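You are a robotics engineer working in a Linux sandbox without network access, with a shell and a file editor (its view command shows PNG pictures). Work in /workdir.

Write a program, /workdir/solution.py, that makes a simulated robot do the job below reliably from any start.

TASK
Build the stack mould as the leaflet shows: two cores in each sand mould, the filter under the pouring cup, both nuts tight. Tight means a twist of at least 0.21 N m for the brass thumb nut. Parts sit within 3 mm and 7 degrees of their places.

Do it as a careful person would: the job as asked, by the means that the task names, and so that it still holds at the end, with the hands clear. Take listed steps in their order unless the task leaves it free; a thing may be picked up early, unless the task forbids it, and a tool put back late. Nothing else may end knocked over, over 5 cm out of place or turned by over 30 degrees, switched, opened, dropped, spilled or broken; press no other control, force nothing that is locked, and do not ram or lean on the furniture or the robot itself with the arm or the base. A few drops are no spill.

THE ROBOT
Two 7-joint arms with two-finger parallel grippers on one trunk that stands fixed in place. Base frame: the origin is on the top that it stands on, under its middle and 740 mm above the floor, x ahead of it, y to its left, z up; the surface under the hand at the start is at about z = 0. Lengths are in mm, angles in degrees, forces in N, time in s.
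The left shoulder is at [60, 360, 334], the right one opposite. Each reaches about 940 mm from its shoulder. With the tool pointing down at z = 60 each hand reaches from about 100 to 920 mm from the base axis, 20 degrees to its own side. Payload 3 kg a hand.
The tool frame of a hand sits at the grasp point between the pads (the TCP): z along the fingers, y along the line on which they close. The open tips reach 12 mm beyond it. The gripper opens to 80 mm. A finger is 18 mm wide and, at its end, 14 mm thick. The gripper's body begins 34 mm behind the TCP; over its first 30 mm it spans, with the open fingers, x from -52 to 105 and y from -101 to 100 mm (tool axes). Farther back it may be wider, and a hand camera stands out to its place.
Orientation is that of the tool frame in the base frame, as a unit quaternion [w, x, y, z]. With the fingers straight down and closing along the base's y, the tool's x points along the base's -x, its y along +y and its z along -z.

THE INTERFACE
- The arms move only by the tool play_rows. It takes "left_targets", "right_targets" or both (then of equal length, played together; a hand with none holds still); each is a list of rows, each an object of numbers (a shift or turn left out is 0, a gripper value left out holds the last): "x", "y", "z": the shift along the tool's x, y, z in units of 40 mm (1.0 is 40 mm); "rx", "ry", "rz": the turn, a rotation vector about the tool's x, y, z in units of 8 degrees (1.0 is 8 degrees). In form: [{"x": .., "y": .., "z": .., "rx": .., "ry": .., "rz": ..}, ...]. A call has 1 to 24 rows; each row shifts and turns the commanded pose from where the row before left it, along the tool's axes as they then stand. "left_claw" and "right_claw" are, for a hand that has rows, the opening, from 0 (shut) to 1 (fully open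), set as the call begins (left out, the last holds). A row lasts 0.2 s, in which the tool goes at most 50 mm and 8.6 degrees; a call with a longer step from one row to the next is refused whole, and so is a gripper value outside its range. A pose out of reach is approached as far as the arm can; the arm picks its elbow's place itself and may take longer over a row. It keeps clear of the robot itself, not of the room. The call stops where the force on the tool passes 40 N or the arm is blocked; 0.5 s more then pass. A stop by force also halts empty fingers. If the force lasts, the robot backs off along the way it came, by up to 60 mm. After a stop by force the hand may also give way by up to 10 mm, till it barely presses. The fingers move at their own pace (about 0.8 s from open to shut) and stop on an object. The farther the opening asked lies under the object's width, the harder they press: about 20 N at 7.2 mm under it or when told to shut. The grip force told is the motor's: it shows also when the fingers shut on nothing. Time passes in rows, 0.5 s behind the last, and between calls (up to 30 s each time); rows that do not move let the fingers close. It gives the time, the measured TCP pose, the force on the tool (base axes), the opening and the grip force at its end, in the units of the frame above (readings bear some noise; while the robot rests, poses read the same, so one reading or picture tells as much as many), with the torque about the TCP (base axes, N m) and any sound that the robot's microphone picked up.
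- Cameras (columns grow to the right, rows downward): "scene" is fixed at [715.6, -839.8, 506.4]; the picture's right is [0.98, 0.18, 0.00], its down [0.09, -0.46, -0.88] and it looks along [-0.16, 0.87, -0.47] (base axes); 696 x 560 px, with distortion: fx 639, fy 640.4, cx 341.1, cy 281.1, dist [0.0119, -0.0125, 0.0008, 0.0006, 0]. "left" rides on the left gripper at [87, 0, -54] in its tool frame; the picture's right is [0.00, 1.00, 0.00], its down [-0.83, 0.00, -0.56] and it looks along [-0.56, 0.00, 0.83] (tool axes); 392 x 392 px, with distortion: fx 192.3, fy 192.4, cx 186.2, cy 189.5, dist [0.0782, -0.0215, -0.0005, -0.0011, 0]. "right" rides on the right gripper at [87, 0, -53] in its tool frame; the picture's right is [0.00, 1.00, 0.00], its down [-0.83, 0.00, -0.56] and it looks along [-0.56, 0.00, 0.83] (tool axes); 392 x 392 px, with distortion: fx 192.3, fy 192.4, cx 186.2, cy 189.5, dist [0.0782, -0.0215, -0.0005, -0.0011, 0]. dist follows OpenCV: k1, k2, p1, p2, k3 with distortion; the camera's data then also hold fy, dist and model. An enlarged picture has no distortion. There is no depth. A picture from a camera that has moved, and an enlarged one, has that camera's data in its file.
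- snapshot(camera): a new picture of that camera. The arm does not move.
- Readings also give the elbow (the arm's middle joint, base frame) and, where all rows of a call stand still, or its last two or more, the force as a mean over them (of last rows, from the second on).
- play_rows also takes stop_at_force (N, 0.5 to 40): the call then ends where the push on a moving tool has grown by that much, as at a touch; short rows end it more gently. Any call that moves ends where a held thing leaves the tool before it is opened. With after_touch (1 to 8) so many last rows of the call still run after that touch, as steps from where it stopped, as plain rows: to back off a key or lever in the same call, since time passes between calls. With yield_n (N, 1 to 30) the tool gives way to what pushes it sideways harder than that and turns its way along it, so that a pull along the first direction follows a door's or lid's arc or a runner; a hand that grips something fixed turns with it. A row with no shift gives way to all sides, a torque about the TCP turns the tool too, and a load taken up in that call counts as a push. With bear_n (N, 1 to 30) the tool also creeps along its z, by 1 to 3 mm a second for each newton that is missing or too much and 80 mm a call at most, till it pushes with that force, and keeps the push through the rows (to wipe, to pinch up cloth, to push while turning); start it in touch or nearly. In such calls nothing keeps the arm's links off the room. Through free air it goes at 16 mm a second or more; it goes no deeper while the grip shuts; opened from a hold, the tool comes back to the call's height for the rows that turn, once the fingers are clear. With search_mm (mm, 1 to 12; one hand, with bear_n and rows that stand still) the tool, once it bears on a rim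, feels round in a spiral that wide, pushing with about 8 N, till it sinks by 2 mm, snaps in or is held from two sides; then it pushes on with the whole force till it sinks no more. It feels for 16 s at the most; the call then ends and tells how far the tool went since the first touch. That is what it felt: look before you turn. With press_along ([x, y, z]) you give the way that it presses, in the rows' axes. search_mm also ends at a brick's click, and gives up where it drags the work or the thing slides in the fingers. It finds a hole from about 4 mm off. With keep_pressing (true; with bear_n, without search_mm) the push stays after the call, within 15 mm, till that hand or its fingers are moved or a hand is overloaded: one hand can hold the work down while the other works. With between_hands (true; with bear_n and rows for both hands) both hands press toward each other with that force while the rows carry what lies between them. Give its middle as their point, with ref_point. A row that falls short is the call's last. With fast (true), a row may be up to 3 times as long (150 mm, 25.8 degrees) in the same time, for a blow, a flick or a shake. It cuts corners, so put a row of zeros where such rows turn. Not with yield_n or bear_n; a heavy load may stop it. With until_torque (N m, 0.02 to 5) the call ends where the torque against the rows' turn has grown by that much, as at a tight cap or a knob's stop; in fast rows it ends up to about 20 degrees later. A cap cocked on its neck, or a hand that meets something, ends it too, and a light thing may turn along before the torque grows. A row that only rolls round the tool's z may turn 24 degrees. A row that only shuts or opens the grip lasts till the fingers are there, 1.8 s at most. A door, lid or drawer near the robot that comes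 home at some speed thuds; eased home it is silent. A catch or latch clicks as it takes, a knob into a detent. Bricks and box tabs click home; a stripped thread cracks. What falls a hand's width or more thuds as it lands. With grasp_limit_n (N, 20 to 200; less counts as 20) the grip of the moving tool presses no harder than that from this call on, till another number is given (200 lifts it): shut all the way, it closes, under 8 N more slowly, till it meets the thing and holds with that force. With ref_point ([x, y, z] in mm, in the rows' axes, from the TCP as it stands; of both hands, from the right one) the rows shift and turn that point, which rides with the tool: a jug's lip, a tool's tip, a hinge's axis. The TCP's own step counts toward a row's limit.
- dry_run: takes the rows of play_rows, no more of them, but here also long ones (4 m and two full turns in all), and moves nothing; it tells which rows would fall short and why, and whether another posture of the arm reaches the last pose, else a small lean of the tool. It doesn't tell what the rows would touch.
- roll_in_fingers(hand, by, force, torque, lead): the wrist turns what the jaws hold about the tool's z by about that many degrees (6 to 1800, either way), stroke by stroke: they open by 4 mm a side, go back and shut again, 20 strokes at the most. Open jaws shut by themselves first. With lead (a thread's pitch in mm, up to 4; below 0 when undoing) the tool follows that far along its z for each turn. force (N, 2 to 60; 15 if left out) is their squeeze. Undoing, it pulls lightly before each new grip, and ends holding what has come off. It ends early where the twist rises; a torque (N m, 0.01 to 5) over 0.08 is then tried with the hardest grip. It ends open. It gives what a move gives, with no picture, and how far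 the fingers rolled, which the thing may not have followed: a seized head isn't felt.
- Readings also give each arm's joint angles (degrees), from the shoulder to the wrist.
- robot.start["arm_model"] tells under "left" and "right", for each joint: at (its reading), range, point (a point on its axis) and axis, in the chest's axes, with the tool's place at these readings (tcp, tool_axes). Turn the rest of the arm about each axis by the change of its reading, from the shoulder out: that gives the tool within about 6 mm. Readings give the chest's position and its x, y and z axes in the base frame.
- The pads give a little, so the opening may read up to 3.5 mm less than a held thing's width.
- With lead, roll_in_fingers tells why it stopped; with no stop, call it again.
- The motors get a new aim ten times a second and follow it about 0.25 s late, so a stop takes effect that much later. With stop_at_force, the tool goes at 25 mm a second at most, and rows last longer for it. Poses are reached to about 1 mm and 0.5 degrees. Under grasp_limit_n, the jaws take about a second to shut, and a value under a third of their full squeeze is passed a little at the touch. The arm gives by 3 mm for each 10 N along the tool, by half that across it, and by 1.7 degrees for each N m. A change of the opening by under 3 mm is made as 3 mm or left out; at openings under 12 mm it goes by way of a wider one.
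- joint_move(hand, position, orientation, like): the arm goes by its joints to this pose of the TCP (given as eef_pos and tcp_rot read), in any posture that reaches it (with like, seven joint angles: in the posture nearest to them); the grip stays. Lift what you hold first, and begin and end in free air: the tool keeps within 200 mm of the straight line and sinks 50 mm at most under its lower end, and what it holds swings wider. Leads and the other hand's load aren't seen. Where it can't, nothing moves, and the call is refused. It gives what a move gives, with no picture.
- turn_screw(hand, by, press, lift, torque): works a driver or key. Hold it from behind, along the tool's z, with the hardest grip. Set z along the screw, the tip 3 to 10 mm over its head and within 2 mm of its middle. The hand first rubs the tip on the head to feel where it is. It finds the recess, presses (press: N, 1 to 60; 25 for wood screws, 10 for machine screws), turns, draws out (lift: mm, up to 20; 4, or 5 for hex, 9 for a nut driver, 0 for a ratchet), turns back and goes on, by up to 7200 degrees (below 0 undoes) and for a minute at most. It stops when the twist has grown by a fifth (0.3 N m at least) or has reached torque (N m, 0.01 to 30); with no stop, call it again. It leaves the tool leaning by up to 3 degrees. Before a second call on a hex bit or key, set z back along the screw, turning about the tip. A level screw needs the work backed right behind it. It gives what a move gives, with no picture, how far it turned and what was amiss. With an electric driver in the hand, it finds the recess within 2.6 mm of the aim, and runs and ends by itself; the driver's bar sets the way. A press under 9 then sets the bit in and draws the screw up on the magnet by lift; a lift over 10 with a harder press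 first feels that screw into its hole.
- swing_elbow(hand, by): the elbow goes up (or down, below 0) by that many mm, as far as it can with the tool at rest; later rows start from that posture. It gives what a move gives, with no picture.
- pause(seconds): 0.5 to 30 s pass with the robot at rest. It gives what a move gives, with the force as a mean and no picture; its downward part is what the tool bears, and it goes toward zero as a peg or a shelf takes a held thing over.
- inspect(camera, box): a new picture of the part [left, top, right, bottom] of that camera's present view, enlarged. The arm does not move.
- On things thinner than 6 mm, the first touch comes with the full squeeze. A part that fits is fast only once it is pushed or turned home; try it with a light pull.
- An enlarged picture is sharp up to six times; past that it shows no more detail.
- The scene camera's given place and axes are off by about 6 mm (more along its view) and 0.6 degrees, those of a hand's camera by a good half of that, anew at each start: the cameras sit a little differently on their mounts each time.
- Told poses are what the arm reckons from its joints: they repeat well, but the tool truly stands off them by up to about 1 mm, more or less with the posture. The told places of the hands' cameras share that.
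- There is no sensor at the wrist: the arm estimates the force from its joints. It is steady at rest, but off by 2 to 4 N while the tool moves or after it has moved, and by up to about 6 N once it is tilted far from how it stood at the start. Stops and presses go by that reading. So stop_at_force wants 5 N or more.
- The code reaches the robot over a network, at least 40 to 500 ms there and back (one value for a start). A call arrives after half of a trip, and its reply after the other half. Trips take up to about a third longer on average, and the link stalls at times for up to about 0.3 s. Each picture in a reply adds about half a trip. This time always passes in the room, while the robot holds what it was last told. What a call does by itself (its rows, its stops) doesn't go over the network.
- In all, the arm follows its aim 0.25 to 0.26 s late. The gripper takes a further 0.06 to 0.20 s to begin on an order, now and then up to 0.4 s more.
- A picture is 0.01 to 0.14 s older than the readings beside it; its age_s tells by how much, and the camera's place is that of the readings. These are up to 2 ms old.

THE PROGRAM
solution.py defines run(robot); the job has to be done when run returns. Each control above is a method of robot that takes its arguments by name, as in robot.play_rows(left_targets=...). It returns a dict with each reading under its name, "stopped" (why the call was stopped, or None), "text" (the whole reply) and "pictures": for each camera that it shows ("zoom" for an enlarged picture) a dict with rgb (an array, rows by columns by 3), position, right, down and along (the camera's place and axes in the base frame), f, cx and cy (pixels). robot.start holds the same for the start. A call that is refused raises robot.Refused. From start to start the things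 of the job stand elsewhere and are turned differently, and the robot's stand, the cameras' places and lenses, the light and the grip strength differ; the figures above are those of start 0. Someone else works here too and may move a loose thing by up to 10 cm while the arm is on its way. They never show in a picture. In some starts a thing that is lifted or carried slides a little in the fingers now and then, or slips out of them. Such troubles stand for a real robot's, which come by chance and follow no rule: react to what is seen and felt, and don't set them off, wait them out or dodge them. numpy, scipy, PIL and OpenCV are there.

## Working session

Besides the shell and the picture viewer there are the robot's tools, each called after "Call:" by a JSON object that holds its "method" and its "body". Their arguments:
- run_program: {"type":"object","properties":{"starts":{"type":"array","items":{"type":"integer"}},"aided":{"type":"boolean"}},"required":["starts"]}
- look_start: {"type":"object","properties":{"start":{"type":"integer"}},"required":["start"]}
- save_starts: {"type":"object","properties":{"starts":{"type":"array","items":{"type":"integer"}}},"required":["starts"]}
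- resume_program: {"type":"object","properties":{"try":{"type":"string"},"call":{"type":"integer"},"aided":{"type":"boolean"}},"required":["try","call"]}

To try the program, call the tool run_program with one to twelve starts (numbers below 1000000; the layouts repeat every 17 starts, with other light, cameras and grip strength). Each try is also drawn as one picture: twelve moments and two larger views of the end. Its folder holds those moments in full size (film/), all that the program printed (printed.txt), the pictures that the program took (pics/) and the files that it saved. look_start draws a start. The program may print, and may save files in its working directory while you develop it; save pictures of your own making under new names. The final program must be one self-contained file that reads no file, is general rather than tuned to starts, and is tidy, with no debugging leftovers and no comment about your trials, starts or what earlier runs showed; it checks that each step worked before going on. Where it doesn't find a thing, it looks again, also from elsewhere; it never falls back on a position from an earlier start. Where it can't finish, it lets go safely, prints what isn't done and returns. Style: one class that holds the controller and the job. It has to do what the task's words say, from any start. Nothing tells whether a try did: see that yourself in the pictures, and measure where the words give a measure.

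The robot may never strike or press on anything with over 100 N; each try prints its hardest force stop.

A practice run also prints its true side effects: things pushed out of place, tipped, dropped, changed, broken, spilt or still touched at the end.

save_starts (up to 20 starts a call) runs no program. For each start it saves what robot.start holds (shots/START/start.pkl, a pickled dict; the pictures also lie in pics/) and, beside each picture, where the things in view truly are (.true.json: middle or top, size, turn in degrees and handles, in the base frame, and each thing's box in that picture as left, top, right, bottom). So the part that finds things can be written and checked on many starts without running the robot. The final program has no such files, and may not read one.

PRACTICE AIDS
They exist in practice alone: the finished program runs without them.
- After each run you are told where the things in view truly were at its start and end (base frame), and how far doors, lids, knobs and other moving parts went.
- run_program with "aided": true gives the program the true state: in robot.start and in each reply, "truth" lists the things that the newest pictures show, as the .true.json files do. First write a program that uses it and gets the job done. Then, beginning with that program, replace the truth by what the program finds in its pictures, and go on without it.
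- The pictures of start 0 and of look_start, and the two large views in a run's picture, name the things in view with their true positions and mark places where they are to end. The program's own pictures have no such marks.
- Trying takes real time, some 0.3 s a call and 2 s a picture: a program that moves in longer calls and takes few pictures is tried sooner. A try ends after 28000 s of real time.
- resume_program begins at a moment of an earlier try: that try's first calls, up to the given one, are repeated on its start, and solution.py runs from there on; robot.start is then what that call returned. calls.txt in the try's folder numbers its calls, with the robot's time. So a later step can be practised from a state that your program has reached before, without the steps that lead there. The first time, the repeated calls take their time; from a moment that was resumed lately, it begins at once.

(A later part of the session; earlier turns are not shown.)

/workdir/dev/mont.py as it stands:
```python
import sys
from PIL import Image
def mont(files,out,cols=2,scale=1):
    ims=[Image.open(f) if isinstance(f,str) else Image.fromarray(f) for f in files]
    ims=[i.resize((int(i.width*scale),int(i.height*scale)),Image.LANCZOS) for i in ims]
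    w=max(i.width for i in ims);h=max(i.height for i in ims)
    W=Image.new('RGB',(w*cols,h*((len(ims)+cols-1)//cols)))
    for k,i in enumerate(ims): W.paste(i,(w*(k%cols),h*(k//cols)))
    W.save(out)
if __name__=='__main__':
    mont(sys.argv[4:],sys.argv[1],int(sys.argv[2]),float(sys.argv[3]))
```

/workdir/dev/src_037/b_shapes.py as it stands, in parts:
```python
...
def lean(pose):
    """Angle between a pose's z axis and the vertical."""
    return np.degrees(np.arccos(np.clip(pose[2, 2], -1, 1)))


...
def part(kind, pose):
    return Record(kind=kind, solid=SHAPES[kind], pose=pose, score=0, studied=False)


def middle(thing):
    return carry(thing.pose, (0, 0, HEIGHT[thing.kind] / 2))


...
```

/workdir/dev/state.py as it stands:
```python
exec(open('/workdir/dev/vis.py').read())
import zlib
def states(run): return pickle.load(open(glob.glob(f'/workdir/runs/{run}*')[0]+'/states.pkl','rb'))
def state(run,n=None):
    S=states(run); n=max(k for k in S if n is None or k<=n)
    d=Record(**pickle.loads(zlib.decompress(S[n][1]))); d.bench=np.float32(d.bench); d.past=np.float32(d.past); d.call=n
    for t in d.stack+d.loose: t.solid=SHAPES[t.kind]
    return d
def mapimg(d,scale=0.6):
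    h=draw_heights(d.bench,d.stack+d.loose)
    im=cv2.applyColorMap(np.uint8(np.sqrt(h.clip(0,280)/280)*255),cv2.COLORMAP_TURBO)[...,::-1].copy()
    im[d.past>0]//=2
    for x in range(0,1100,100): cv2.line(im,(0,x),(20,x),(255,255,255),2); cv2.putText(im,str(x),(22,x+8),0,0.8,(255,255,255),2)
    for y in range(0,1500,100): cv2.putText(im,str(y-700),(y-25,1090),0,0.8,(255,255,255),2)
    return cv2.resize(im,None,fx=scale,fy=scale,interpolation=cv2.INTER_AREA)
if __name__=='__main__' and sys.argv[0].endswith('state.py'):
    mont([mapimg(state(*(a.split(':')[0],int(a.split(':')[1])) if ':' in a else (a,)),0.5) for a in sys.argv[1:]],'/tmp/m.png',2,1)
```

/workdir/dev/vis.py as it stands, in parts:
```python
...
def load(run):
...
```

```bash
cd /workdir && sed -n 101,217p runs/037_start113/printed.txt | grep -v "^      #" | sed -e 's/^ *//' | cut -c1-190; for d in runs/035_* runs/037_*; do echo -n "${d##*_} "; grep "holder v.* base" $d/printed.txt | sed -e 's/.*base \[ *[^ ]* *[^ ]* *\([^] ]*\) *\].*/\1/' | awk '{printf "%.0f ", $1-97}'; echo; done
```

```text
STEP 1 mould 0 call 167 t 282 real 556
PLAN 0.1s mould [465.6 332.8  22.3] yaw 0.1 lean 0.8 s0.77 left final True w58 c4.5 [457.5 334.3  37.8] tw 49 tilt -0 roll -11 -> [491.5 206.9  46.5] tw 61 tilt 0 roll -12
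holder v62 base [498.4 204.1  97.5] yaw 176.2 lean 0.0 s0.64 moved [-0.99 -0.5   0.45] sup [0.79] | true [499.0, 204.0, 97.0] 176.0 0
holder v63 base [498.5 204.   97.3] yaw 176.1 lean 0.0 s0.64 moved [ 0.06 -0.11 -0.11] sup [0.75 0.7 ] | true [499.0, 204.0, 97.0] 176.0 0
confirm v64 True mould [465.5 331.7  23.9] yaw 0.1 lean 0.4 s0.77 moved [-0.1 -1.1  1.6] sup [0.76] | true [465.0, 332.0, 24.0] 180.0 0
confirm v65 True mould [465.4 331.7  24.1] yaw 0.1 lean 0.5 s0.77 moved [-0.1  0.   0.2] sup [0.75 0.74] | true [465.0, 332.0, 24.0] 180.0 0
held v66 turn 0.4 shift [ 0.08 -0.45 -0.07] sup [0.72] mould [498.7 203.2 230. ] yaw -3.7 lean 0.5 s0.00 | true [499.0, 204.0, 230.0] 176.0 0
held v67 turn 0.0 shift [0.04 0.   0.02] sup [0.74] mould [498.3 203.8 201.9] yaw -3.7 lean 0.1 s0.00 | true [498.0, 204.0, 201.0] 176.0 1
ledge 177 r0 True h170.5
held v68 turn 0.0 shift [-0.02  0.    0.  ] sup [0.74] mould [499.5 204.1 174.4] yaw -3.7 lean 0.2 s0.00 | true [499.0, 205.0, 174.0] 176.0 1
ledge 150.5 r0 True h143.0
insert True
seated v69 True mould [498.1 204.6  31.3] yaw -4.0 lean 0.0 s0.00 off [-0.3  0.6 -0.1] sup [0.7] | true [498.0, 205.0, 31.0] 176.0 0
STEP 2 core -37 call 195 t 329 real 632
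PLAN 1.1s core [634.2 -73.1  19.1] yaw -0.1 lean 0.2 s0.76 left final True w16 c3.3 [634.4 -74.4  36.5] tw 4 tilt 14 roll -0 -> [462.1 206.3  60.6] tw 20 tilt 14 roll 0
confirm v70 True core [634.7 -75.   19.1] yaw -0.1 lean 0.0 s0.76 moved [ 0.5 -1.9 -0. ] sup [0.53] | true [634.0, -73.0, 22.0] 108.0 0
confirm v71 True core [634.5 -75.2  19.2] yaw -0.1 lean 0.0 s0.76 moved [-0.2 -0.2  0.1] sup [0.49 0.47] | true [634.0, -73.0, 22.0] 108.0 0
holder v72 mould [498.2 204.8  31. ] yaw -4.1 lean 0.0 s0.00 moved [ 0.1   0.17 -0.26] sup [0.67] | true [498.0, 205.0, 31.0] 176.0 0
held v73 turn 1.9 shift [ 2.11 -0.26 -2.33] sup [0.39] core [458.5 209.1  67.8] yaw 32.2 lean 2.0 s0.00 | true [458.0, 210.0, 68.0] 140.0 0
holder v73 mould [497.9 204.7  31.6] yaw -4.1 lean 0.0 s0.00 moved [-0.35 -0.13  0.54] sup [0.72] | true [498.0, 205.0, 31.0] 176.0 0
hover False
insert False
holder v74 mould [498.1 204.9  31.5] yaw -4.1 lean 0.0 s0.00 moved [ 0.27  0.2  -0.08] sup [0.68] | true [498.0, 205.0, 31.0] 176.0 0
held v75 turn 0.2 shift [ 0.05 -0.03  0.09] sup [0.62] core [461.1 207.5  65. ] yaw 32.1 lean 1.7 s0.00 | true [460.0, 208.0, 65.0] 140.0 1
holder v75 mould [498.2 204.7  31.3] yaw -4.1 lean 0.0 s0.00 moved [ 0.03 -0.19 -0.19] sup [0.72] | true [498.0, 205.0, 31.0] 176.0 0
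hover False
insert False
held v76 turn 0.2 shift [-0.25  0.02 -0.03] sup [0.72] core [600.5  99.9  42.1] yaw 48.0 lean 0.1 s0.00 | true [600.0, 101.0, 42.0] 156.0 2
STEP 2 core -37 call 223 t 377 real 730
PLAN 1.1s core [600.6  99.9  12. ] yaw 0.0 lean 0.0 s0.00 left final True w16 c3.4 [600.5  98.7  29.3] tw -25 tilt 14 roll 0 -> [462.3 207.8  60.6] tw 92 tilt 14 roll 0
confirm v77 True core [599.6 101.2  12. ] yaw -0.0 lean 0.0 s0.00 moved [-1.   1.2 -0. ] sup [0.68] | true [599.0, 101.0, 12.0] 156.0 0
confirm v78 True core [599.6 101.   12. ] yaw 0.0 lean 0.0 s0.00 moved [-0.  -0.2  0. ] sup [0.66 0.7 ] | true [599.0, 101.0, 12.0] 156.0 0
holder v79 mould [498.6 204.9  30.8] yaw -3.9 lean 0.0 s0.00 moved [ 0.45  0.27 -0.47] sup [0.66] | true [498.0, 205.0, 31.0] 176.0 0
held v80 turn 0.9 shift [-0.58 -0.18  0.06] sup [0.64] core [462.1 207.8  64.3] yaw 122.1 lean 1.1 s0.00 | true [461.0, 208.0, 64.0] -82.0 0
holder v80 mould [498.4 204.7  31.1] yaw -3.8 lean 0.0 s0.00 moved [-0.21 -0.25  0.24] sup [0.66] | true [498.0, 205.0, 31.0] 176.0 0
ledge 6 r0 True h-0.4
insert True
seated v81 True core [461.  207.   42.8] yaw -3.8 lean 0.0 s0.00 off [-0.5 -0.1 -0.3] sup [0.74] | true [461.0, 207.0, 43.0] -82.0 0
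STEP 3 core 37 call 244 t 410 real 798
PLAN 1.5s core [ 648.7 -122.7   20.3] yaw -0.0 lean 1.6 s0.66 right final True w16 c6.4 [ 647.4 -121.7   37.5] tw 71 tilt 15 roll -1 -> [534.2 201.7  60.4] tw 111 tilt 14 roll 0
confirm v82 True core [ 649.4 -123.4   19.9] yaw -0.0 lean 0.8 s0.66 moved [ 0.7 -0.7 -0.3] sup [0.71] | true [649.0, -123.0, 22.0] -55.0 0
confirm v83 True core [ 649.3 -123.4   19.8] yaw -0.0 lean 0.0 s0.66 moved [-0.1 -0.  -0.1] sup [0.68 0.71] | true [649.0, -123.0, 22.0] -55.0 0
holder v84 mould [497.5 205.3  27.8] yaw -3.8 lean 0.0 s0.00 moved [-0.89  0.57 -3.29] sup [0.65] | true [498.0, 205.0, 31.0] 176.0 0
held v85 turn 2.1 shift [-0.71 -0.08 -0.05] sup [0.71] core [534.2 202.6  62.4] yaw 68.5 lean 2.1 s0.00 | true [534.0, 202.0, 64.0] 14.0 0
holder v85 mould [497.6 205.   28. ] yaw -4.0 lean 0.0 s0.00 moved [ 0.04 -0.23  0.27] sup [0.72] | true [498.0, 205.0, 31.0] 176.0 0
ledge 6 r0 True h1.4
insert True
seated v86 True core [534.7 202.5  39.9] yaw -4.0 lean 0.0 s0.00 off [ 0.2  0.  -0.1] sup [0.79] | true [535.0, 203.0, 43.0] 13.0 0
start68 0 0 0 1 1 1 1 1 1 0 0 0 0 -0 -0 0 0 0 0 0 0 0 1 1 
start69 0 0 -0 -0 -0 -0 0 0 -0 -0 0 0 -0 -0 -0 -0 -0 -0 0 0 0 0 1 1 1 2 1 1 2 1 
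start71 0 0 0 0 0 0 0 0 -0 0 0 0 0 0 0 0 0 1 1 1 1 0 0 0 0 -0 
start72 0 0 0 0 0 -0 0 0 0 0 1 0 1 1 0 1 1 1 1 1 1 1 0 0 
start73 0 -0 0 0 0 -0 0 0 -0 0 -0 -0 0 0 0 1 1 1 1 1 1 1 1 1 1 1 
start74 0 0 0 0 0 0 0 0 0 1 1 1 1 0 0 0 1 0 0 1 1 1 1 1 
start75 0 0 -0 -1 0 0 0 0 -0 -0 -0 -0 -0 -0 -0 -0 0 -0 -0 -0 -0 -0 0 0 
start76 -1 -0 -0 0 -0 -0 0 0 -0 0 -0 0 0 0 0 0 0 0 0 -0 -0 -0 0 0 
start77 0 0 0 0 0 0 0 0 0 0 -0 -0 0 1 1 1 1 1 1 1 1 2 1 0 -0 -0 -0 0 0 0 1 1 1 1 2 1 1 1 1 1 1 1 1 1 1 1 1 1 1 1 1 1 1 1 2 2 
start80 -0 0 -1 -0 0 0 -0 -0 -0 0 -0 -0 -0 0 1 1 1 1 1 1 1 1 0 1 
start81 -0 -0 -0 -0 -0 -0 -0 -0 -0 -0 -1 -0 -0 -0 -1 -1 -2 -2 -1 -1 -1 -0 0 0 -0 0 
start82 -0 -0 -0 0 -0 -0 0 -0 0 0 0 0 0 0 0 0 0 0 0 -0 -0 -0 -0 -0 
start102 -0 -0 0 0 1 0 0 0 0 0 0 0 0 0 -0 -0 -0 -0 -0 0 -0 0 0 0 
start103 -0 -0 0 0 -0 0 -0 -0 0 0 0 0 0 0 0 0 1 1 1 1 1 1 1 0 
start104 0 0 0 0 0 0 0 0 0 0 0 0 1 0 0 0 1 1 1 1 1 1 1 1 1 1 1 1 1 1 1 0 0 0 1 1 
start106 0 0 1 1 -0 0 -0 0 0 1 1 1 1 0 0 0 1 1 1 0 0 0 0 0 
start108 0 1 0 0 0 0 0 0 0 0 0 0 0 0 0 0 -0 0 0 0 0 0 0 1 1 1 1 1 1 1 
start110 2 2 -0 -0 
start111 -0 0 -0 0 0 0 0 0 0 -0 -0 0 -0 0 0 1 0 0 1 1 1 1 1 1 1 1 1 
start112 0 0 0 0 0 0 0 1 0 0 0 0 0 0 0 1 0 -0 0 -1 -1 -1 -0 -0 
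start113 0 0 -4 -4 -4 -5 -4 -4 -4 -4 -4 -4 -4 -4 -4 -4 -4 -4 -4 -4 -5 -5 
start115 -0 -1 -1 -0 -0 -0 -1 -0 -0 -0 -1 -1 -0 -1 -1 -1 0 0 0 1 0 0 1 1 1 1 1 
start117 0 0 0 0 -0 0 0 0 0 0 0 1 0 1 0 1 0 0 0 0 0 1 1 1 
start118 1 0 0 0 -0 -0 0 1 0 0 0 0 1 0 0 1 1 0 0 1 1 1 1 1 
```

```bash
cd /workdir && grep -n "STEP 19" runs/037_start111/printed.txt | head -3; a=$(grep -n "STEP 19" runs/037_start111/printed.txt | head -1 | cut -d: -f1); sed -n "$a,\$p" runs/037_start111/printed.txt | grep -v "^      #" | grep -v "^     \(core\|mould\|cover\|plate\|base\|filter\|collar\)" | sed -e 's/^ *//' | cut -c1-190 | head -50; sed -n 1,12p runs/037_start113/printed.txt | cut -c1-150 | grep -v "#"; grep calib runs/037_start113/printed.txt; ls runs/037_start111 runs/037_start111/film
```

```text
703:STEP 19 nut 75 call 693 t 1162 real 2545
754:STEP 19 nut 75 call 750 t 1233 real 2671
786:STEP 19 nut 75 call 782 t 1259 real 2739
STEP 19 nut 75 call 693 t 1162 real 2545
PLAN 5.7s nut [889.6 214.9  17.3] yaw -0.0 lean 0.0 s0.73 left final False w29 c3.2 [887.4 214.   26. ] tw -101 tilt 28 roll 0 -> [640.1 340.   27.4] tw 47 tilt 20 roll 0
confirm v211 True nut [889.9 215.   17.3] yaw -0.0 lean 0.0 s0.73 moved [ 0.4  0.1 -0. ] sup [0.21] 
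confirm v212 True nut [889.7 214.9  17.3] yaw -0.0 lean 0.0 s0.73 moved [-0.3 -0.2  0. ] sup [0.25 0.22] 
!play: the nut is not in the fingers
Trying again: the nut is not in the fingers
swing_elbow 26 t 1205.2 [294.9, -290.2, 440.8] elbow [-108.8, -331.0, 612.0] q [ -4 -46  12 140  10 105   3] None None None 
swing_elbow 22 t 1232.3 [797.7, 136.5, 95.4] elbow [360.2, 297.1, 445.8] q [   8   56   13   70  -15   51 -152] None None None 
study v239 True nut [805.3 215.9  17.5] yaw 0.0 lean 180.0 s0.55 -> nut [805.7 215.4  17.6] yaw -0.0 lean 180.0 s0.70 
nut [531.4  94.5 180.8] yaw 156.7 lean 0.0 s0.00
cup [752.7 152.1  36.2] yaw -0.0 lean 0.0 s0.56
nut [805.7 215.4  17.6] yaw -0.0 lean 180.0 s0.70
SURVEY missing [] t 1233.3
STEP 19 nut 75 call 750 t 1233 real 2671
!plan: no nut is found that can be gripped
Trying again: no nut is found that can be gripped
nut [531.8  94.1 180.8] yaw 156.7 lean 0.0 s0.00
cup [752.7 151.7  36.2] yaw -0.0 lean 0.0 s0.53
nut [805.7 215.4  17.6] yaw -0.0 lean 180.0 s0.70
SURVEY missing [] t 1259.0
STEP 19 nut 75 call 782 t 1259 real 2739
!plan: no nut is found that can be gripped
Trying again: no nut is found that can be gripped
study v290 True cup [752.4 151.7  37.7] yaw -0.2 lean 0.2 s0.59 -> cup [753.1 151.9  36.3] yaw 0.0 lean 0.0 s0.70 | true [753.0, 152.0, 36.0] 45.0 0
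nut [531.1  94.2 180.8] yaw 156.8 lean 0.0 s0.00
nut [802.9 215.1  17.2] yaw 0.0 lean 0.0 s0.52
cup [753.1 151.9  36.3] yaw 0.0 lean 0.0 s0.70
SURVEY missing [] t 1324.8
STEP 19 nut 75 call 822 t 1325 real 2843
PLAN 0.1s nut [802.9 215.1  17.2] yaw 0.0 lean 0.0 s0.52 left final True w29 c2.2 [802.9 215.1  24.9] tw 68 tilt -0 roll 0 -> [392.8 153.2 188.8] tw 72 tilt 0 roll 0
holder v291 base [462.9 124.7  97.9] yaw 156.8 lean 0.0 s0.38 moved [1.09 1.11 0.11] sup [0.88] | true [463.0, 124.0, 97.0] 157.0 0
holder v292 base [463.  124.5  97.6] yaw 156.8 lean 0.0 s0.38 moved [ 0.15 -0.14 -0.3 ] sup [0.87 0.83] | true [463.0, 124.0, 97.0] 157.0 0
confirm v293 False nut [802.9 215.1  17.2] yaw 0.0 lean 0.0 s0.52 moved [0. 0. 0.] sup [0.44] 
swing_elbow 28 t 1348.9 [826.2, 208.7, 89.5] elbow [371.0, 331.9, 429.1] q [   1   59   16   66  -19   53 -156] None None None 
study v296 True nut [802.9 215.1  17.2] yaw 0.0 lean 0.0 s0.52 -> nut [805.7 215.4  17.7] yaw 0.0 lean 180.0 s0.67 
STEP 19 nut 75 call 842 t 1352 real 2880
!plan: no nut is found that can be gripped
Trying again: no nut is found that can be gripped
nut [531.5  94.3 180.6] yaw 156.6 lean 0.0 s0.00
cup [752.6 152.1  36.2] yaw -0.0 lean 0.0 s0.52
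nut [805.7 215.4  17.7] yaw 0.0 lean 180.0 s0.67
SURVEY missing [] t 1375.0
STEP 19 nut 75 call 873 t 1375 real 2933
!plan: no nut is found that can be gripped
Trying again: no nut is found that can be gripped
swing_elbow 25 t 1388.8 [278.8, -172.3, 440.7] elbow [-82.1, -378.1, 627.1] q [ 15 -40  13 136  16 101  24] None None None 
nut [531.8  94.1 180.6] yaw 156.6 lean 0.0 s0.00
cup [752.7 151.9  36.2] yaw -0.0 lean 0.0 s0.64
nut [805.7 215.4  17.7] yaw 0.0 lean 180.0 s0.67
SURVEY missing [] t 1402.2
   calib left [-1.38  2.16  2.19] [-0.17 -0.42 -0.07] [0.7  0.66 0.67 0.71]
   calib right [ 0.36  3.04 -0.68] [-0.24 -0.16 -0.43] [0.7  0.83 0.83 0.78]
runs/037_start111:
calls.txt
film
film.png
pics
printed.txt
solution.py
states.pkl
views.pkl

runs/037_start111/film:
00_0s.png
01_47s.png
02_133s.png
03_193s.png
04_269s.png
05_379s.png
06_586s.png
07_803s.png
08_1032s.png
09_1223s.png
10_1506s.png
11_1727s.png
```

```bash
cd /workdir && a=$(grep -n "STEP 19" runs/037_start111/printed.txt | head -1 | cut -d: -f1); sed -n "$a,\$p" runs/037_start111/printed.txt | grep -v "^     \(core\|mould\|cover\|plate\|base\|filter\|collar\)" | grep -v "^      #" | sed -e 's/^ *//' | cut -c1-190 | sed -n 50,120p; sed -n "$a,+14p" runs/037_start111/printed.txt | cut -c1-200
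```

```text
SURVEY missing [] t 1402.2
STEP 19 nut 75 call 905 t 1402 real 2990
!plan: no nut is found that can be gripped
Trying again: no nut is found that can be gripped
study v371 True cup [752.4 152.1  37.4] yaw 0.1 lean 0.1 s0.61 -> cup [753.2 151.9  36.4] yaw -0.0 lean 0.0 s0.69 | true [753.0, 152.0, 36.0] 45.0 0
nut [531.7  94.6 180.6] yaw 156.7 lean 0.0 s0.00
nut [805.7 215.4  17.7] yaw 0.0 lean 180.0 s0.67
cup [753.2 151.9  36.4] yaw -0.0 lean 0.0 s0.69
SURVEY missing [] t 1454.4
STEP 19 nut 75 call 946 t 1454 real 3074
!plan: no nut is found that can be gripped
Trying again: no nut is found that can be gripped
nut [531.6  94.2 180.6] yaw 156.7 lean 0.0 s0.00
cup [752.6 151.9  36.2] yaw -0.0 lean 0.0 s0.52
nut [805.7 215.4  17.7] yaw 0.0 lean 180.0 s0.67
SURVEY missing [] t 1480.1
STEP 19 nut 75 call 978 t 1480 real 3139
!plan: no nut is found that can be gripped
Trying again: no nut is found that can be gripped
nut [531.5  94.1 180.6] yaw 156.6 lean 0.0 s0.00
cup [752.7 151.7  36.2] yaw 0.0 lean 0.0 s0.58
nut [805.7 215.4  17.7] yaw 0.0 lean 180.0 s0.67
SURVEY missing [] t 1519.6
STEP 19 nut 75 call 1009 t 1520 real 3201
!plan: no nut is found that can be gripped
Trying again: no nut is found that can be gripped
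swing_elbow 29 t 1577.5 [745.1, 80.3, 109.8] elbow [340.1, 288.1, 485.0] q [  10   48   16   82  -19   47 -149] None None None 
study v446 True cup [752.1 151.8  37.5] yaw -0.0 lean 0.3 s0.53 -> cup [753.2 151.7  36.4] yaw 0.0 lean 0.0 s0.65 | true [753.0, 152.0, 36.0] 45.0 0
nut [531.5  94.4 180.6] yaw 156.5 lean 0.0 s0.00
nut [805.7 215.4  17.7] yaw 0.0 lean 180.0 s0.67
cup [753.2 151.7  36.4] yaw 0.0 lean 0.0 s0.65
SURVEY missing [] t 1577.5
STEP 19 nut 75 call 1051 t 1578 real 3288
!plan: no nut is found that can be gripped
Trying again: no nut is found that can be gripped
swing_elbow 22 t 1600.7 [295.1, -172.8, 441.0] elbow [-69.9, -373.1, 633.0] q [ 14 -38  13 135  16 100  24] None None None 
nut [531.8  93.9 180.6] yaw 156.7 lean 0.0 s0.00
cup [752.5 151.6  36.3] yaw -0.0 lean 0.0 s0.61
nut [805.7 215.4  17.7] yaw 0.0 lean 180.0 s0.67
SURVEY missing [] t 1604.4
STEP 19 nut 75 call 1084 t 1604 real 3345
!plan: no nut is found that can be gripped
Trying again: no nut is found that can be gripped
study v497 True cup [752.1 151.6  37.8] yaw -1.0 lean 0.3 s0.59 -> cup [753.  151.9  36.5] yaw 0.0 lean 0.0 s0.67 | true [753.0, 152.0, 36.0] 45.0 0
nut [531.2  94.3 180.6] yaw 156.6 lean 0.0 s0.00
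nut [802.9 214.8  17.2] yaw 0.0 lean 0.0 s0.55
cup [753.  151.9  36.5] yaw 0.0 lean 0.0 s0.67
SURVEY missing [] t 1663.3
STEP 19 nut 75 call 1124 t 1663 real 3432
PLAN 0.1s nut [802.9 214.8  17.2] yaw 0.0 lean 0.0 s0.55 left final True w29 c2.7 [802.9 214.8  24.9] tw -28 tilt -0 roll -0 -> [393.2 153.7 188.6] tw -7 tilt 0 roll 0
holder v498 base [463.4 124.2  97.6] yaw 156.6 lean 0.0 s0.38 moved [ 1.34  0.26 -0.  ] sup [0.92] | true [463.0, 124.0, 97.0] 157.0 0
holder v499 base [463.3 124.4  98. ] yaw 156.6 lean 0.0 s0.38 moved [-0.03  0.22  0.39] sup [0.93 0.86] | true [463.0, 124.0, 97.0] 157.0 0
confirm v500 False nut [802.9 214.8  17.2] yaw 0.0 lean 0.0 s0.55 moved [0. 0. 0.] sup [0.38] 
study v503 True nut [802.9 214.8  17.2] yaw 0.0 lean 0.0 s0.55 -> nut [805.9 215.4  13.5] yaw 6.9 lean 0.8 s0.71 
STEP 19 nut 75 call 1144 t 1686 real 3460
PLAN 8.2s nut [805.9 215.4  13.5] yaw 6.9 lean 0.8 s0.71 left final False w29 c2.5 [806.1 215.9  24.5] tw 111 tilt 7 roll -0 -> [640.3  19.4  18.3] tw 15 tilt 8 roll -0
confirm v504 True nut [805.3 215.9  13.3] yaw 6.9 lean 0.0 s0.71 moved [-0.6  0.5 -0.1] sup [0.62] 
confirm v505 True nut [805.4 216.   13.3] yaw 6.9 lean 0.0 s0.71 moved [ 0.1  0.1 -0. ] sup [0.54 0.3 ] 
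held v506 turn 0.3 shift [-1.06  0.25  0.82] sup [0.29] nut [640.2  20.5  36.8] yaw -107.8 lean 0.6 s0.00 
Not done: nut, nut, cup
END t 1727.1 real 3521 left 3 surveys 13
STEP 19 nut 75 call 693 t 1162 real 2545
  PLAN 5.7s nut [889.6 214.9  17.3] yaw -0.0 lean 0.0 s0.73 left final False w29 c3.2 [887.4 214.   26. ] tw -101 tilt 28 roll 0 -> [640.1 340.   27.4] tw 47 tilt 20 roll 0
      #696 t1175 l n27 [887.5 213.2  98.3] e[ 0.1 -0.8  0.6] r0.2 F[-2.  2. -0.] M[-0.15 -0.18 -0.13] w42.5 g0.0 q[   0   65   20   59  -51   42 -116] sag10  
      #697 t1176 l n2 [887.4 214.4  92.6] e[-0.   0.4  0.2] r0.4 F[-1.  1.  0.] M[-0.11 -0.14 -0.08] w42.5 g0.1 q[   0   66   20   59  -51   41 -116] sag11  
   confirm v211 True nut [889.9 215.   17.3] yaw -0.0 lean 0.0 s0.73 moved [ 0.4  0.1 -0. ] sup [0.21] 
      #699 t1178 l n10 [887.6 214.2  47.7] e[-0.2  0.1  0.3] r0.3 F[ 1.  1. -0.] M[-0.18  0.08 -0.02] w42.5 g0.1 q[   1   72   18   55  -51   39 -116] sag10  
   confirm v212 True nut [889.7 214.9  17.3] yaw -0.0 lean 0.0 s0.73 moved [-0.3 -0.2  0. ] sup [0.25 0.22] 
      #701 t1180 l n2 [887.6 214.1  38.5] e[ 0.1  0.2 -0.3] r0.2 F[-0.  1.  0.] M[-0.16  0.08 -0.09] w42.5 g0.1 q[   2   73   18   54  -51   39 -116] sag9  
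      #702 t1181 l n5 [887.5 213.9  25.9] e[-0.  -0.  -0.1] r0.1 F[1. 0. 1.] M[-0.18  0.2  -0.09] w42.5 g0.0 q[   2   75   18   52  -51   39 -116] sag9  
      #703 t1183 l n1 [887.5 213.8  26. ] e[ 0.  -0.1  0.1] r0.1 F[1. 0. 1.] M[-0.18  0.2  -0.1 ] w27.5 g18.7 q[   2   75   18   52  -51   39 -116] sag10  
      #704 t1184 l n3 [887.2 213.8  41.6] e[-0.3  0.  -0.4] r0.1 F[-1.  0. -1.] M[ 0.06  0.11 -0.15] w27.5 g18.6 q[   2   72   18   54  -51   39 -116] sag10  
   !play: the nut is not in the fingers
Trying again: the nut is not in the fingers
      #706 t1188 l n1 [795.9 260.4  58.3] e[ 0.   0.3 -0.3] r0.2 F[-1. -1. -1.] M[ 0.11  0.14 -0.18] w42.0 g0.0 q[  4  58  13  70 -42  61 -63] sag5  
      #707 t1190 l n9 [795.9 260.7  97.9] e[ 0.   0.3 -0.4] r0.2 F[-2.  1. -1.] M[-0.15  0.03 -0.29] w42.0 g0.1 q[  4  54  13  72 -41  63 -64] sag6  
```

View /workdir/runs/037_start111/film/09_1223s.png

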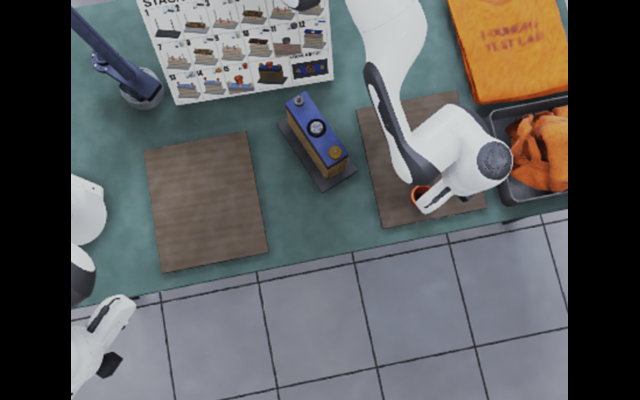

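```bash
cd /workdir
sed -n 1,39p dev/vis.py; cat > dev/t_c113.py <<'E'
exec(open('/workdir/dev/vis.py').read())
view,L,V=load(sys.argv[1])
seen=0
for l in L:
    if l[0] in('mould','cover') and len(l[1])==4 and l[1][0] is not None and l[1]==list(range(l[1][0],l[1][0]+4)) and l[1][0]>=24 and l[1][0]<34:
        a,b=part(l[0],l[2]),part(l[0],l[3]); T=[x for x in V[l[1][0]]['truth'] if l[0] in x['name']]; x=min(T,key=lambda x:norm(middle(b)-x['centre']))
        print(V[l[1][0]]['hand'],l[0],middle(a).round(1),round(lean(a.pose),1),'->',middle(b).round(1),round(lean(b.pose),1),l[4].round(2),x['centre'],x['tilt'])
E
for r in 037_start113 037_start111 037_start110; do python dev/t_c113.py $r; done
```

```text
import sys,glob,pickle,json,time
sys.path.insert(0,'/workdir/dev')
from mont import mont
for f in sorted(glob.glob('/workdir/src/[a-z]_*.py')): exec(compile(open(f).read(),f,'exec'))
def q2R(q): return Rotation.from_quat([q[1],q[2],q[3],q[0]]).as_matrix()
def mkview(e,h=None,corr=None):
    p=e['pic'];l=e['last']
    if h is None: h=min(('left','right'),key=lambda h:np.linalg.norm(np.array(l[h+'_eef_pos'])-p['position']))
    tool=frame(l[h+'_eef_pos'],q2R(l[h+'_tcp_rot']))
    told=frame(p['position'],np.c_[p['right'],p['down'],p['along']])
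    return Record(hand=h,rgb=p['rgb'],image=cv2.GaussianBlur(np.float32(p['rgb']),(0,0),0.9),tool=tool,mount=np.linalg.inv(tool)@told,correction=np.eye(4) if corr is None else corr[h],f=p['f'],centre=np.array([p['cx'],p['cy']]),
        gripper=Record(solid=hand_shape(l[h+'_grip_width']),pose=tool),screens=[],tag=e['tag'])
def thing(kind,pose): return part(kind,pose)
def draw(view,things,scale=2,others=()):
    im=cv2.resize(view.rgb,None,fx=scale,fy=scale,interpolation=cv2.INTER_CUBIC)
    for t in things:
        e=find_edges(t,view,others,1.)
        if e is None: continue
        s=(e.strength*np.exp(-0.5*(e.where/np.maximum(0.2*e.scale,0.7)[:,None])**2)).sum(1)
        for u,k in zip(e.pixels,s): cv2.circle(im,tuple(np.int32(((u+0.5)*scale-0.5)*16)),16,(0,255,0) if k>0.4 else (255,0,0),-1,cv2.LINE_AA,4)
    return im
def desc(t):
    return f"{t.kind} {middle(t).round(2)} yaw {heading(t.pose[:3,0]):.2f} lean {lean(t.pose):.2f}"
def survey(s): return pickle.load(open(glob.glob(f'/workdir/runs/01[23]_start{s}')[0]+'/log.pkl','rb'))
KIND={'mould stack base':'base','sand mould':'mould','white core':'core','brown cover mould':'cover','foam filter':'filter','blue clamp plate':'plate','spacer collar':'collar'}
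def truth(s):
    T={}
    for c in ['scene','left','right']:
        for t in json.load(open(f'/workdir/shots/{s%17}/pics/000_{c}.true.json'))['things']: T[tuple(t['centre'])]=t
    return list(T.values())
PAL=np.array([(0,0,0),(40,130,100),(120,85,60),(110,110,130),(255,255,255),(230,210,120),(150,40,50),(60,90,230),(200,160,0),(255,100,0),(0,0,90)],np.uint8)
def stations(s):
    L=survey(s)
    S=[[mkview(e,st[:-1]) for e in L if e['tag'].startswith(st+'_')] for st in ('right0','right1','left0','left1')]
    T=[t for t in truth(s) if KIND.get(t['name']) in ('mould','cover','plate') and t['tilt']==0]
    for A in (S[:2],S[2:]):
        c=colour_cast(A[0]+A[1]); corr=np.eye(4)
        for v in A[0]+A[1]: v.labels=label(v,c); v.labels*=1-silhouette(v.gripper,v); v.correction=corr
        for t in sorted(T,key=lambda t:np.linalg.norm(camera_of(A[0][0])[:2,3]+[100,0]-t['centre'][:2]))[:1]:
left mould [462.  329.3  26.4] 0.8 -> [465.3 331.7  25.3] 0.1 [0.75 0.74 0.72 0.72] [465.0, 332.0, 24.0] 0
left mould [465.3 331.7  24. ] 0.1 -> [465.3 332.   24. ] 0.1 [0.7  0.66 0.67 0.71] [465.0, 332.0, 24.0] 0
right mould [ 433.1 -284.8   20.1] 5.5 -> [ 435.8 -279.4   20.5] 6.1 [0.7  0.83 0.82 0.77] [436.0, -279.0, 24.0] 6
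right mould [ 435.8 -279.4   20.5] 6.1 -> [ 435.8 -279.4   20.7] 6.1 [0.7  0.83 0.83 0.78] [436.0, -279.0, 24.0] 6
left mould [598.9 221.9  23.3] 1.1 -> [599.1 224.1  23.6] 0.1 [0.72 0.77 0.77 0.69] [599.0, 224.0, 24.0] 0
left mould [599.1 224.1  24. ] 0.1 -> [599.1 224.1  24. ] 0.1 [0.72 0.77 0.77 0.69] [599.0, 224.0, 24.0] 0
right mould [329.3 -50.   23.6] 0.1 -> [327.4 -47.6  24.7] 0.2 [0.81 0.79 0.83 0.81] [327.0, -47.0, 24.0] 0
right mould [327.4 -47.6  24. ] 0.2 -> [327.4 -47.5  24. ] 0.2 [0.78 0.74 0.82 0.82] [327.0, -47.0, 24.0] 0
left mould [488.8 269.8  20. ] 0.8 -> [490.  275.8  23.4] 0.4 [0.77 0.77 0.77 0.78] [491.0, 276.0, 24.0] 0
left mould [490.  275.8  24. ] 0.4 -> [490.  275.7  24. ] 0.4 [0.75 0.79 0.77 0.75] [491.0, 276.0, 24.0] 0
right mould [ 463.1 -195.6   19.5] 0.1 -> [ 464.5 -189.4   24.1] 0.2 [0.78 0.79 0.8  0.8 ] [465.0, -190.0, 24.0] 0
right mould [ 464.5 -189.4   24. ] 0.2 -> [ 464.5 -189.4   24. ] 0.2 [0.78 0.8  0.81 0.81] [465.0, -190.0, 24.0] 0
```

```bash
cd /workdir && python dev/state.py 037_start113:167 037_start110:213 2>&1 | tail -3; grep -n "STEP" runs/037_start110/printed.txt | head -5; ls runs/037_start110/film
```

```text
73:STEP 1 mould 0 call 120 t 186 real 388
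158:STEP 1 mould 0 call 213 t 330 real 674
231:STEP 1 mould 0 call 322 t 497 real 974
283:STEP 1 mould 0 call 391 t 606 real 1148
362:STEP 1 mould 0 call 491 t 753 real 1436
00_0s.png
01_22s.png
02_67s.png
03_114s.png
04_165s.png
05_209s.png
06_316s.png
07_405s.png
08_561s.png
09_700s.png
10_914s.png
11_974s.png
```

```bash
cd /workdir && python - <<'E'
import cv2,numpy as np
a=[cv2.imread(f'runs/037_start110/film/{n}.png') for n in ('06_316s','07_405s','09_700s','11_974s')]
cv2.imwrite('/tmp/m2.png',np.vstack([np.hstack(a[:2]),np.hstack(a[2:])]))
E
sed -n 158,362p runs/037_start110/printed.txt | grep -v "^      #" | grep -v "^     \(core\|cover\|plate\|filter\|collar\|nut\|cup\)" | sed -e 's/^ *//' | cut -c1-170 | head -50
```

```text
STEP 1 mould 0 call 213 t 330 real 674
study v92 False mould [426.7  49.6  33. ] yaw -5.5 lean 0.2 s0.00 -> mould [430.9  52.1  20.8] yaw -6.7 lean 0.3 s0.13 | true [442.0, 4.0, 31.0] 34.0 0
!seated: the mould is not in its place
Trying again: the mould is not in its place
study v119 True core [ 592.1 -146.3   25.2] yaw 5.4 lean 5.2 s0.54 -> core [ 594.7 -141.8   21.8] yaw 0.0 lean 0.0 s0.72 | true [595.0, -143.0, 22.0] 105.0 0
study v122 True core [ 643.5 -163.    25.8] yaw -1.2 lean 3.6 s0.54 -> core [ 646.7 -159.1   21.9] yaw -0.0 lean 0.0 s0.73 | true [647.0, -160.0, 22.0] 90.0 0
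study v125 False collar [632.9 533.3  25.2] yaw 3.0 lean 61.5 s0.41 -> collar [641.1 547.5  10.4] yaw 0.4 lean 96.2 s0.21 
study v128 False collar [592.1 537.   19.1] yaw -3.4 lean 60.9 s0.40 -> collar [590.8 546.6   9.7] yaw 5.0 lean 74.7 s0.17 
study v131 True core [ 704.9 -279.1   20.4] yaw -1.6 lean 19.8 s0.39 -> core [ 713.5 -279.4    8.5] yaw 88.3 lean 89.6 s0.54 | true [714.0, -280.0, 8.0] -90.0 90
study v134 False mould [419.5 -26.7  23.4] yaw 26.5 lean 0.8 s0.20 -> mould [412.4 -19.   37.4] yaw 23.9 lean 54.2 s0.12 | true [442.0, 4.0, 31.0] 34.0 0
base [427.5  49.4  98.9] yaw 174.2 lean 0.0 s0.47
mould [ 471.8 -354.8   21.6] yaw 122.1 lean 4.6 s0.79
mould [ 465.  -189.8   23. ] yaw 0.3 lean 1.9 s0.78
mould [489.4 272.8  23.4] yaw 6.4 lean 1.2 s0.78
SURVEY missing ['mould'] t 496.8
STEP 1 mould 0 call 322 t 497 real 974
PLAN 0.1s mould [489.4 272.8  23.4] yaw 6.4 lean 1.2 s0.78 left final True w58 c4.5 [497.5 272.2  38.9] tw -117 tilt -0 roll -11 -> [435.3  46.8  48.4] tw -101 tilt 0 rol
!measure_holder: the base is not where it was
Trying again: the base is not where it was
swing_elbow 21 t 532.5 [400.5, 470.2, 330.4] elbow [-58.1, 377.1, 638.1] q [ -2 -35 -15 152 -10  63 -10] None None None 
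study v162 True core [620.7 -84.2  22.1] yaw -0.0 lean 0.0 s0.53 -> core [622.5 -76.8  21.9] yaw -0.0 lean 0.0 s0.77 | true [623.0, -78.0, 22.0] 178.0 0
study v165 True core [ 704.5 -276.8   20.5] yaw 2.1 lean 24.1 s0.39 -> core [ 713.8 -279.4    8.2] yaw -27.2 lean 88.0 s0.51 | true [714.0, -280.0, 8.0] -90.0 90
study v168 False mould [442.1 -20.9  23.5] yaw 174.2 lean 0.4 s0.23 -> mould [445.  -19.1  22.4] yaw 175.5 lean 9.5 s0.16 | true [442.0, 4.0, 31.0] 34.0 0
study v168 False mould [493.1 785.6  24. ] yaw 93.5 lean 4.1 s0.20 -> mould [493.1 785.6  24. ] yaw 93.5 lean 4.1 s0.20 | true [465.0, 370.0, 22.0] 180.0 0
base [429.9  52.3  98.9] yaw 173.6 lean 0.0 s0.47
mould [ 464.7 -191.2   23.6] yaw -0.1 lean 3.9 s0.77
mould [ 471.4 -354.8   22. ] yaw 122.2 lean 4.7 s0.77
mould [490.  273.   25.9] yaw 6.3 lean 1.2 s0.71
SURVEY missing ['mould'] t 605.5
STEP 1 mould 0 call 391 t 606 real 1148
PLAN 0.1s mould [490.  273.   25.9] yaw 6.3 lean 1.2 s0.71 left final True w58 c4.8 [482.2 270.6  41.4] tw 63 tilt -0 roll 11 -> [421.7  51.5  48.4] tw 79 tilt 0 roll 12
holder v169 base [428.1  52.6  96.6] yaw 173.8 lean 0.0 s0.47 moved [-1.71  0.22 -2.29] sup [0.82] | true [430.0, 53.0, 97.0] 174.0 0
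holder v170 base [428.2  52.8  96.5] yaw 173.8 lean 0.0 s0.47 moved [ 0.1   0.2  -0.06] sup [0.75 0.67] | true [430.0, 53.0, 97.0] 174.0 0
confirm v171 True mould [489.7 276.1  23.6] yaw 6.3 lean 0.5 s0.71 moved [-0.3  3.1 -2.2] sup [0.8] | true [491.0, 276.0, 24.0] -174.0 0
confirm v172 True mould [489.8 276.   24. ] yaw 6.3 lean 0.6 s0.71 moved [ 0.  -0.1  0.3] sup [0.76 0.77] | true [491.0, 276.0, 24.0] -174.0 0
held v173 turn 0.2 shift [-0.39  0.52 -0.3 ] sup [0.8] mould [428.3  53.5 229.9] yaw -6.6 lean 0.4 s0.00 | true [430.0, 53.0, 230.0] 174.0 1
held v174 turn 0.0 shift [0.02 0.   0.  ] sup [0.81] mould [428.3  52.8 200.6] yaw -6.0 lean 0.2 s0.00 | true [429.0, 52.0, 200.0] 174.0 1
ledge 177 r0 True h170.1
held v175 turn 0.0 shift [0. 0. 0.] sup [0.8] mould [428.4  52.7 173.8] yaw -6.5 lean 0.0 s0.00 | true [430.0, 52.0, 174.0] 174.0 1
ledge 150.5 r0 True h143.2
!play: the mould is not in the fingers
Trying again: the mould is not in the fingers
swing_elbow 18 t 673.7 [235.4, -240.2, 439.6] elbow [-147.1, -373.9, 585.9] q [  8 -54  11 144  14 108  16] None None None 
study v202 True core [ 591.7 -145.6   26.6] yaw -0.3 lean 6.4 s0.56 -> core [ 594.8 -141.9   21.9] yaw -0.0 lean 0.0 s0.72 | true [595.0, -143.0, 22.0] 105.0 0
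study v205 True core [ 644.3 -165.2   24.5] yaw 0.0 lean 6.7 s0.49 -> core [ 646.8 -158.9   21.8] yaw -0.0 lean 0.0 s0.74 | true [647.0, -160.0, 22.0] 90.0 0
study v208 True core [ 705.  -278.6   20.4] yaw 2.6 lean 15.8 s0.47 -> core [ 713.4 -279.4    8.4] yaw -93.3 lean 90.9 s0.53 | true [714.0, -280.0, 8.0] -90.0 90
study v211 False mould [437.1 -36.2  23.9] yaw 1.3 lean 1.4 s0.39 -> mould [444.5 -25.   21.8] yaw -2.5 lean 25.9 s0.16 | true [442.0, 4.0, 31.0] 34.0 0
base [427.9  53.   96.5] yaw 174.5 lean 0.0 s0.47
mould [ 471.8 -354.8   22.1] yaw 122.2 lean 4.6 s0.84
mould [ 464.8 -190.6   23.9] yaw 0.0 lean 0.5 s0.80
```

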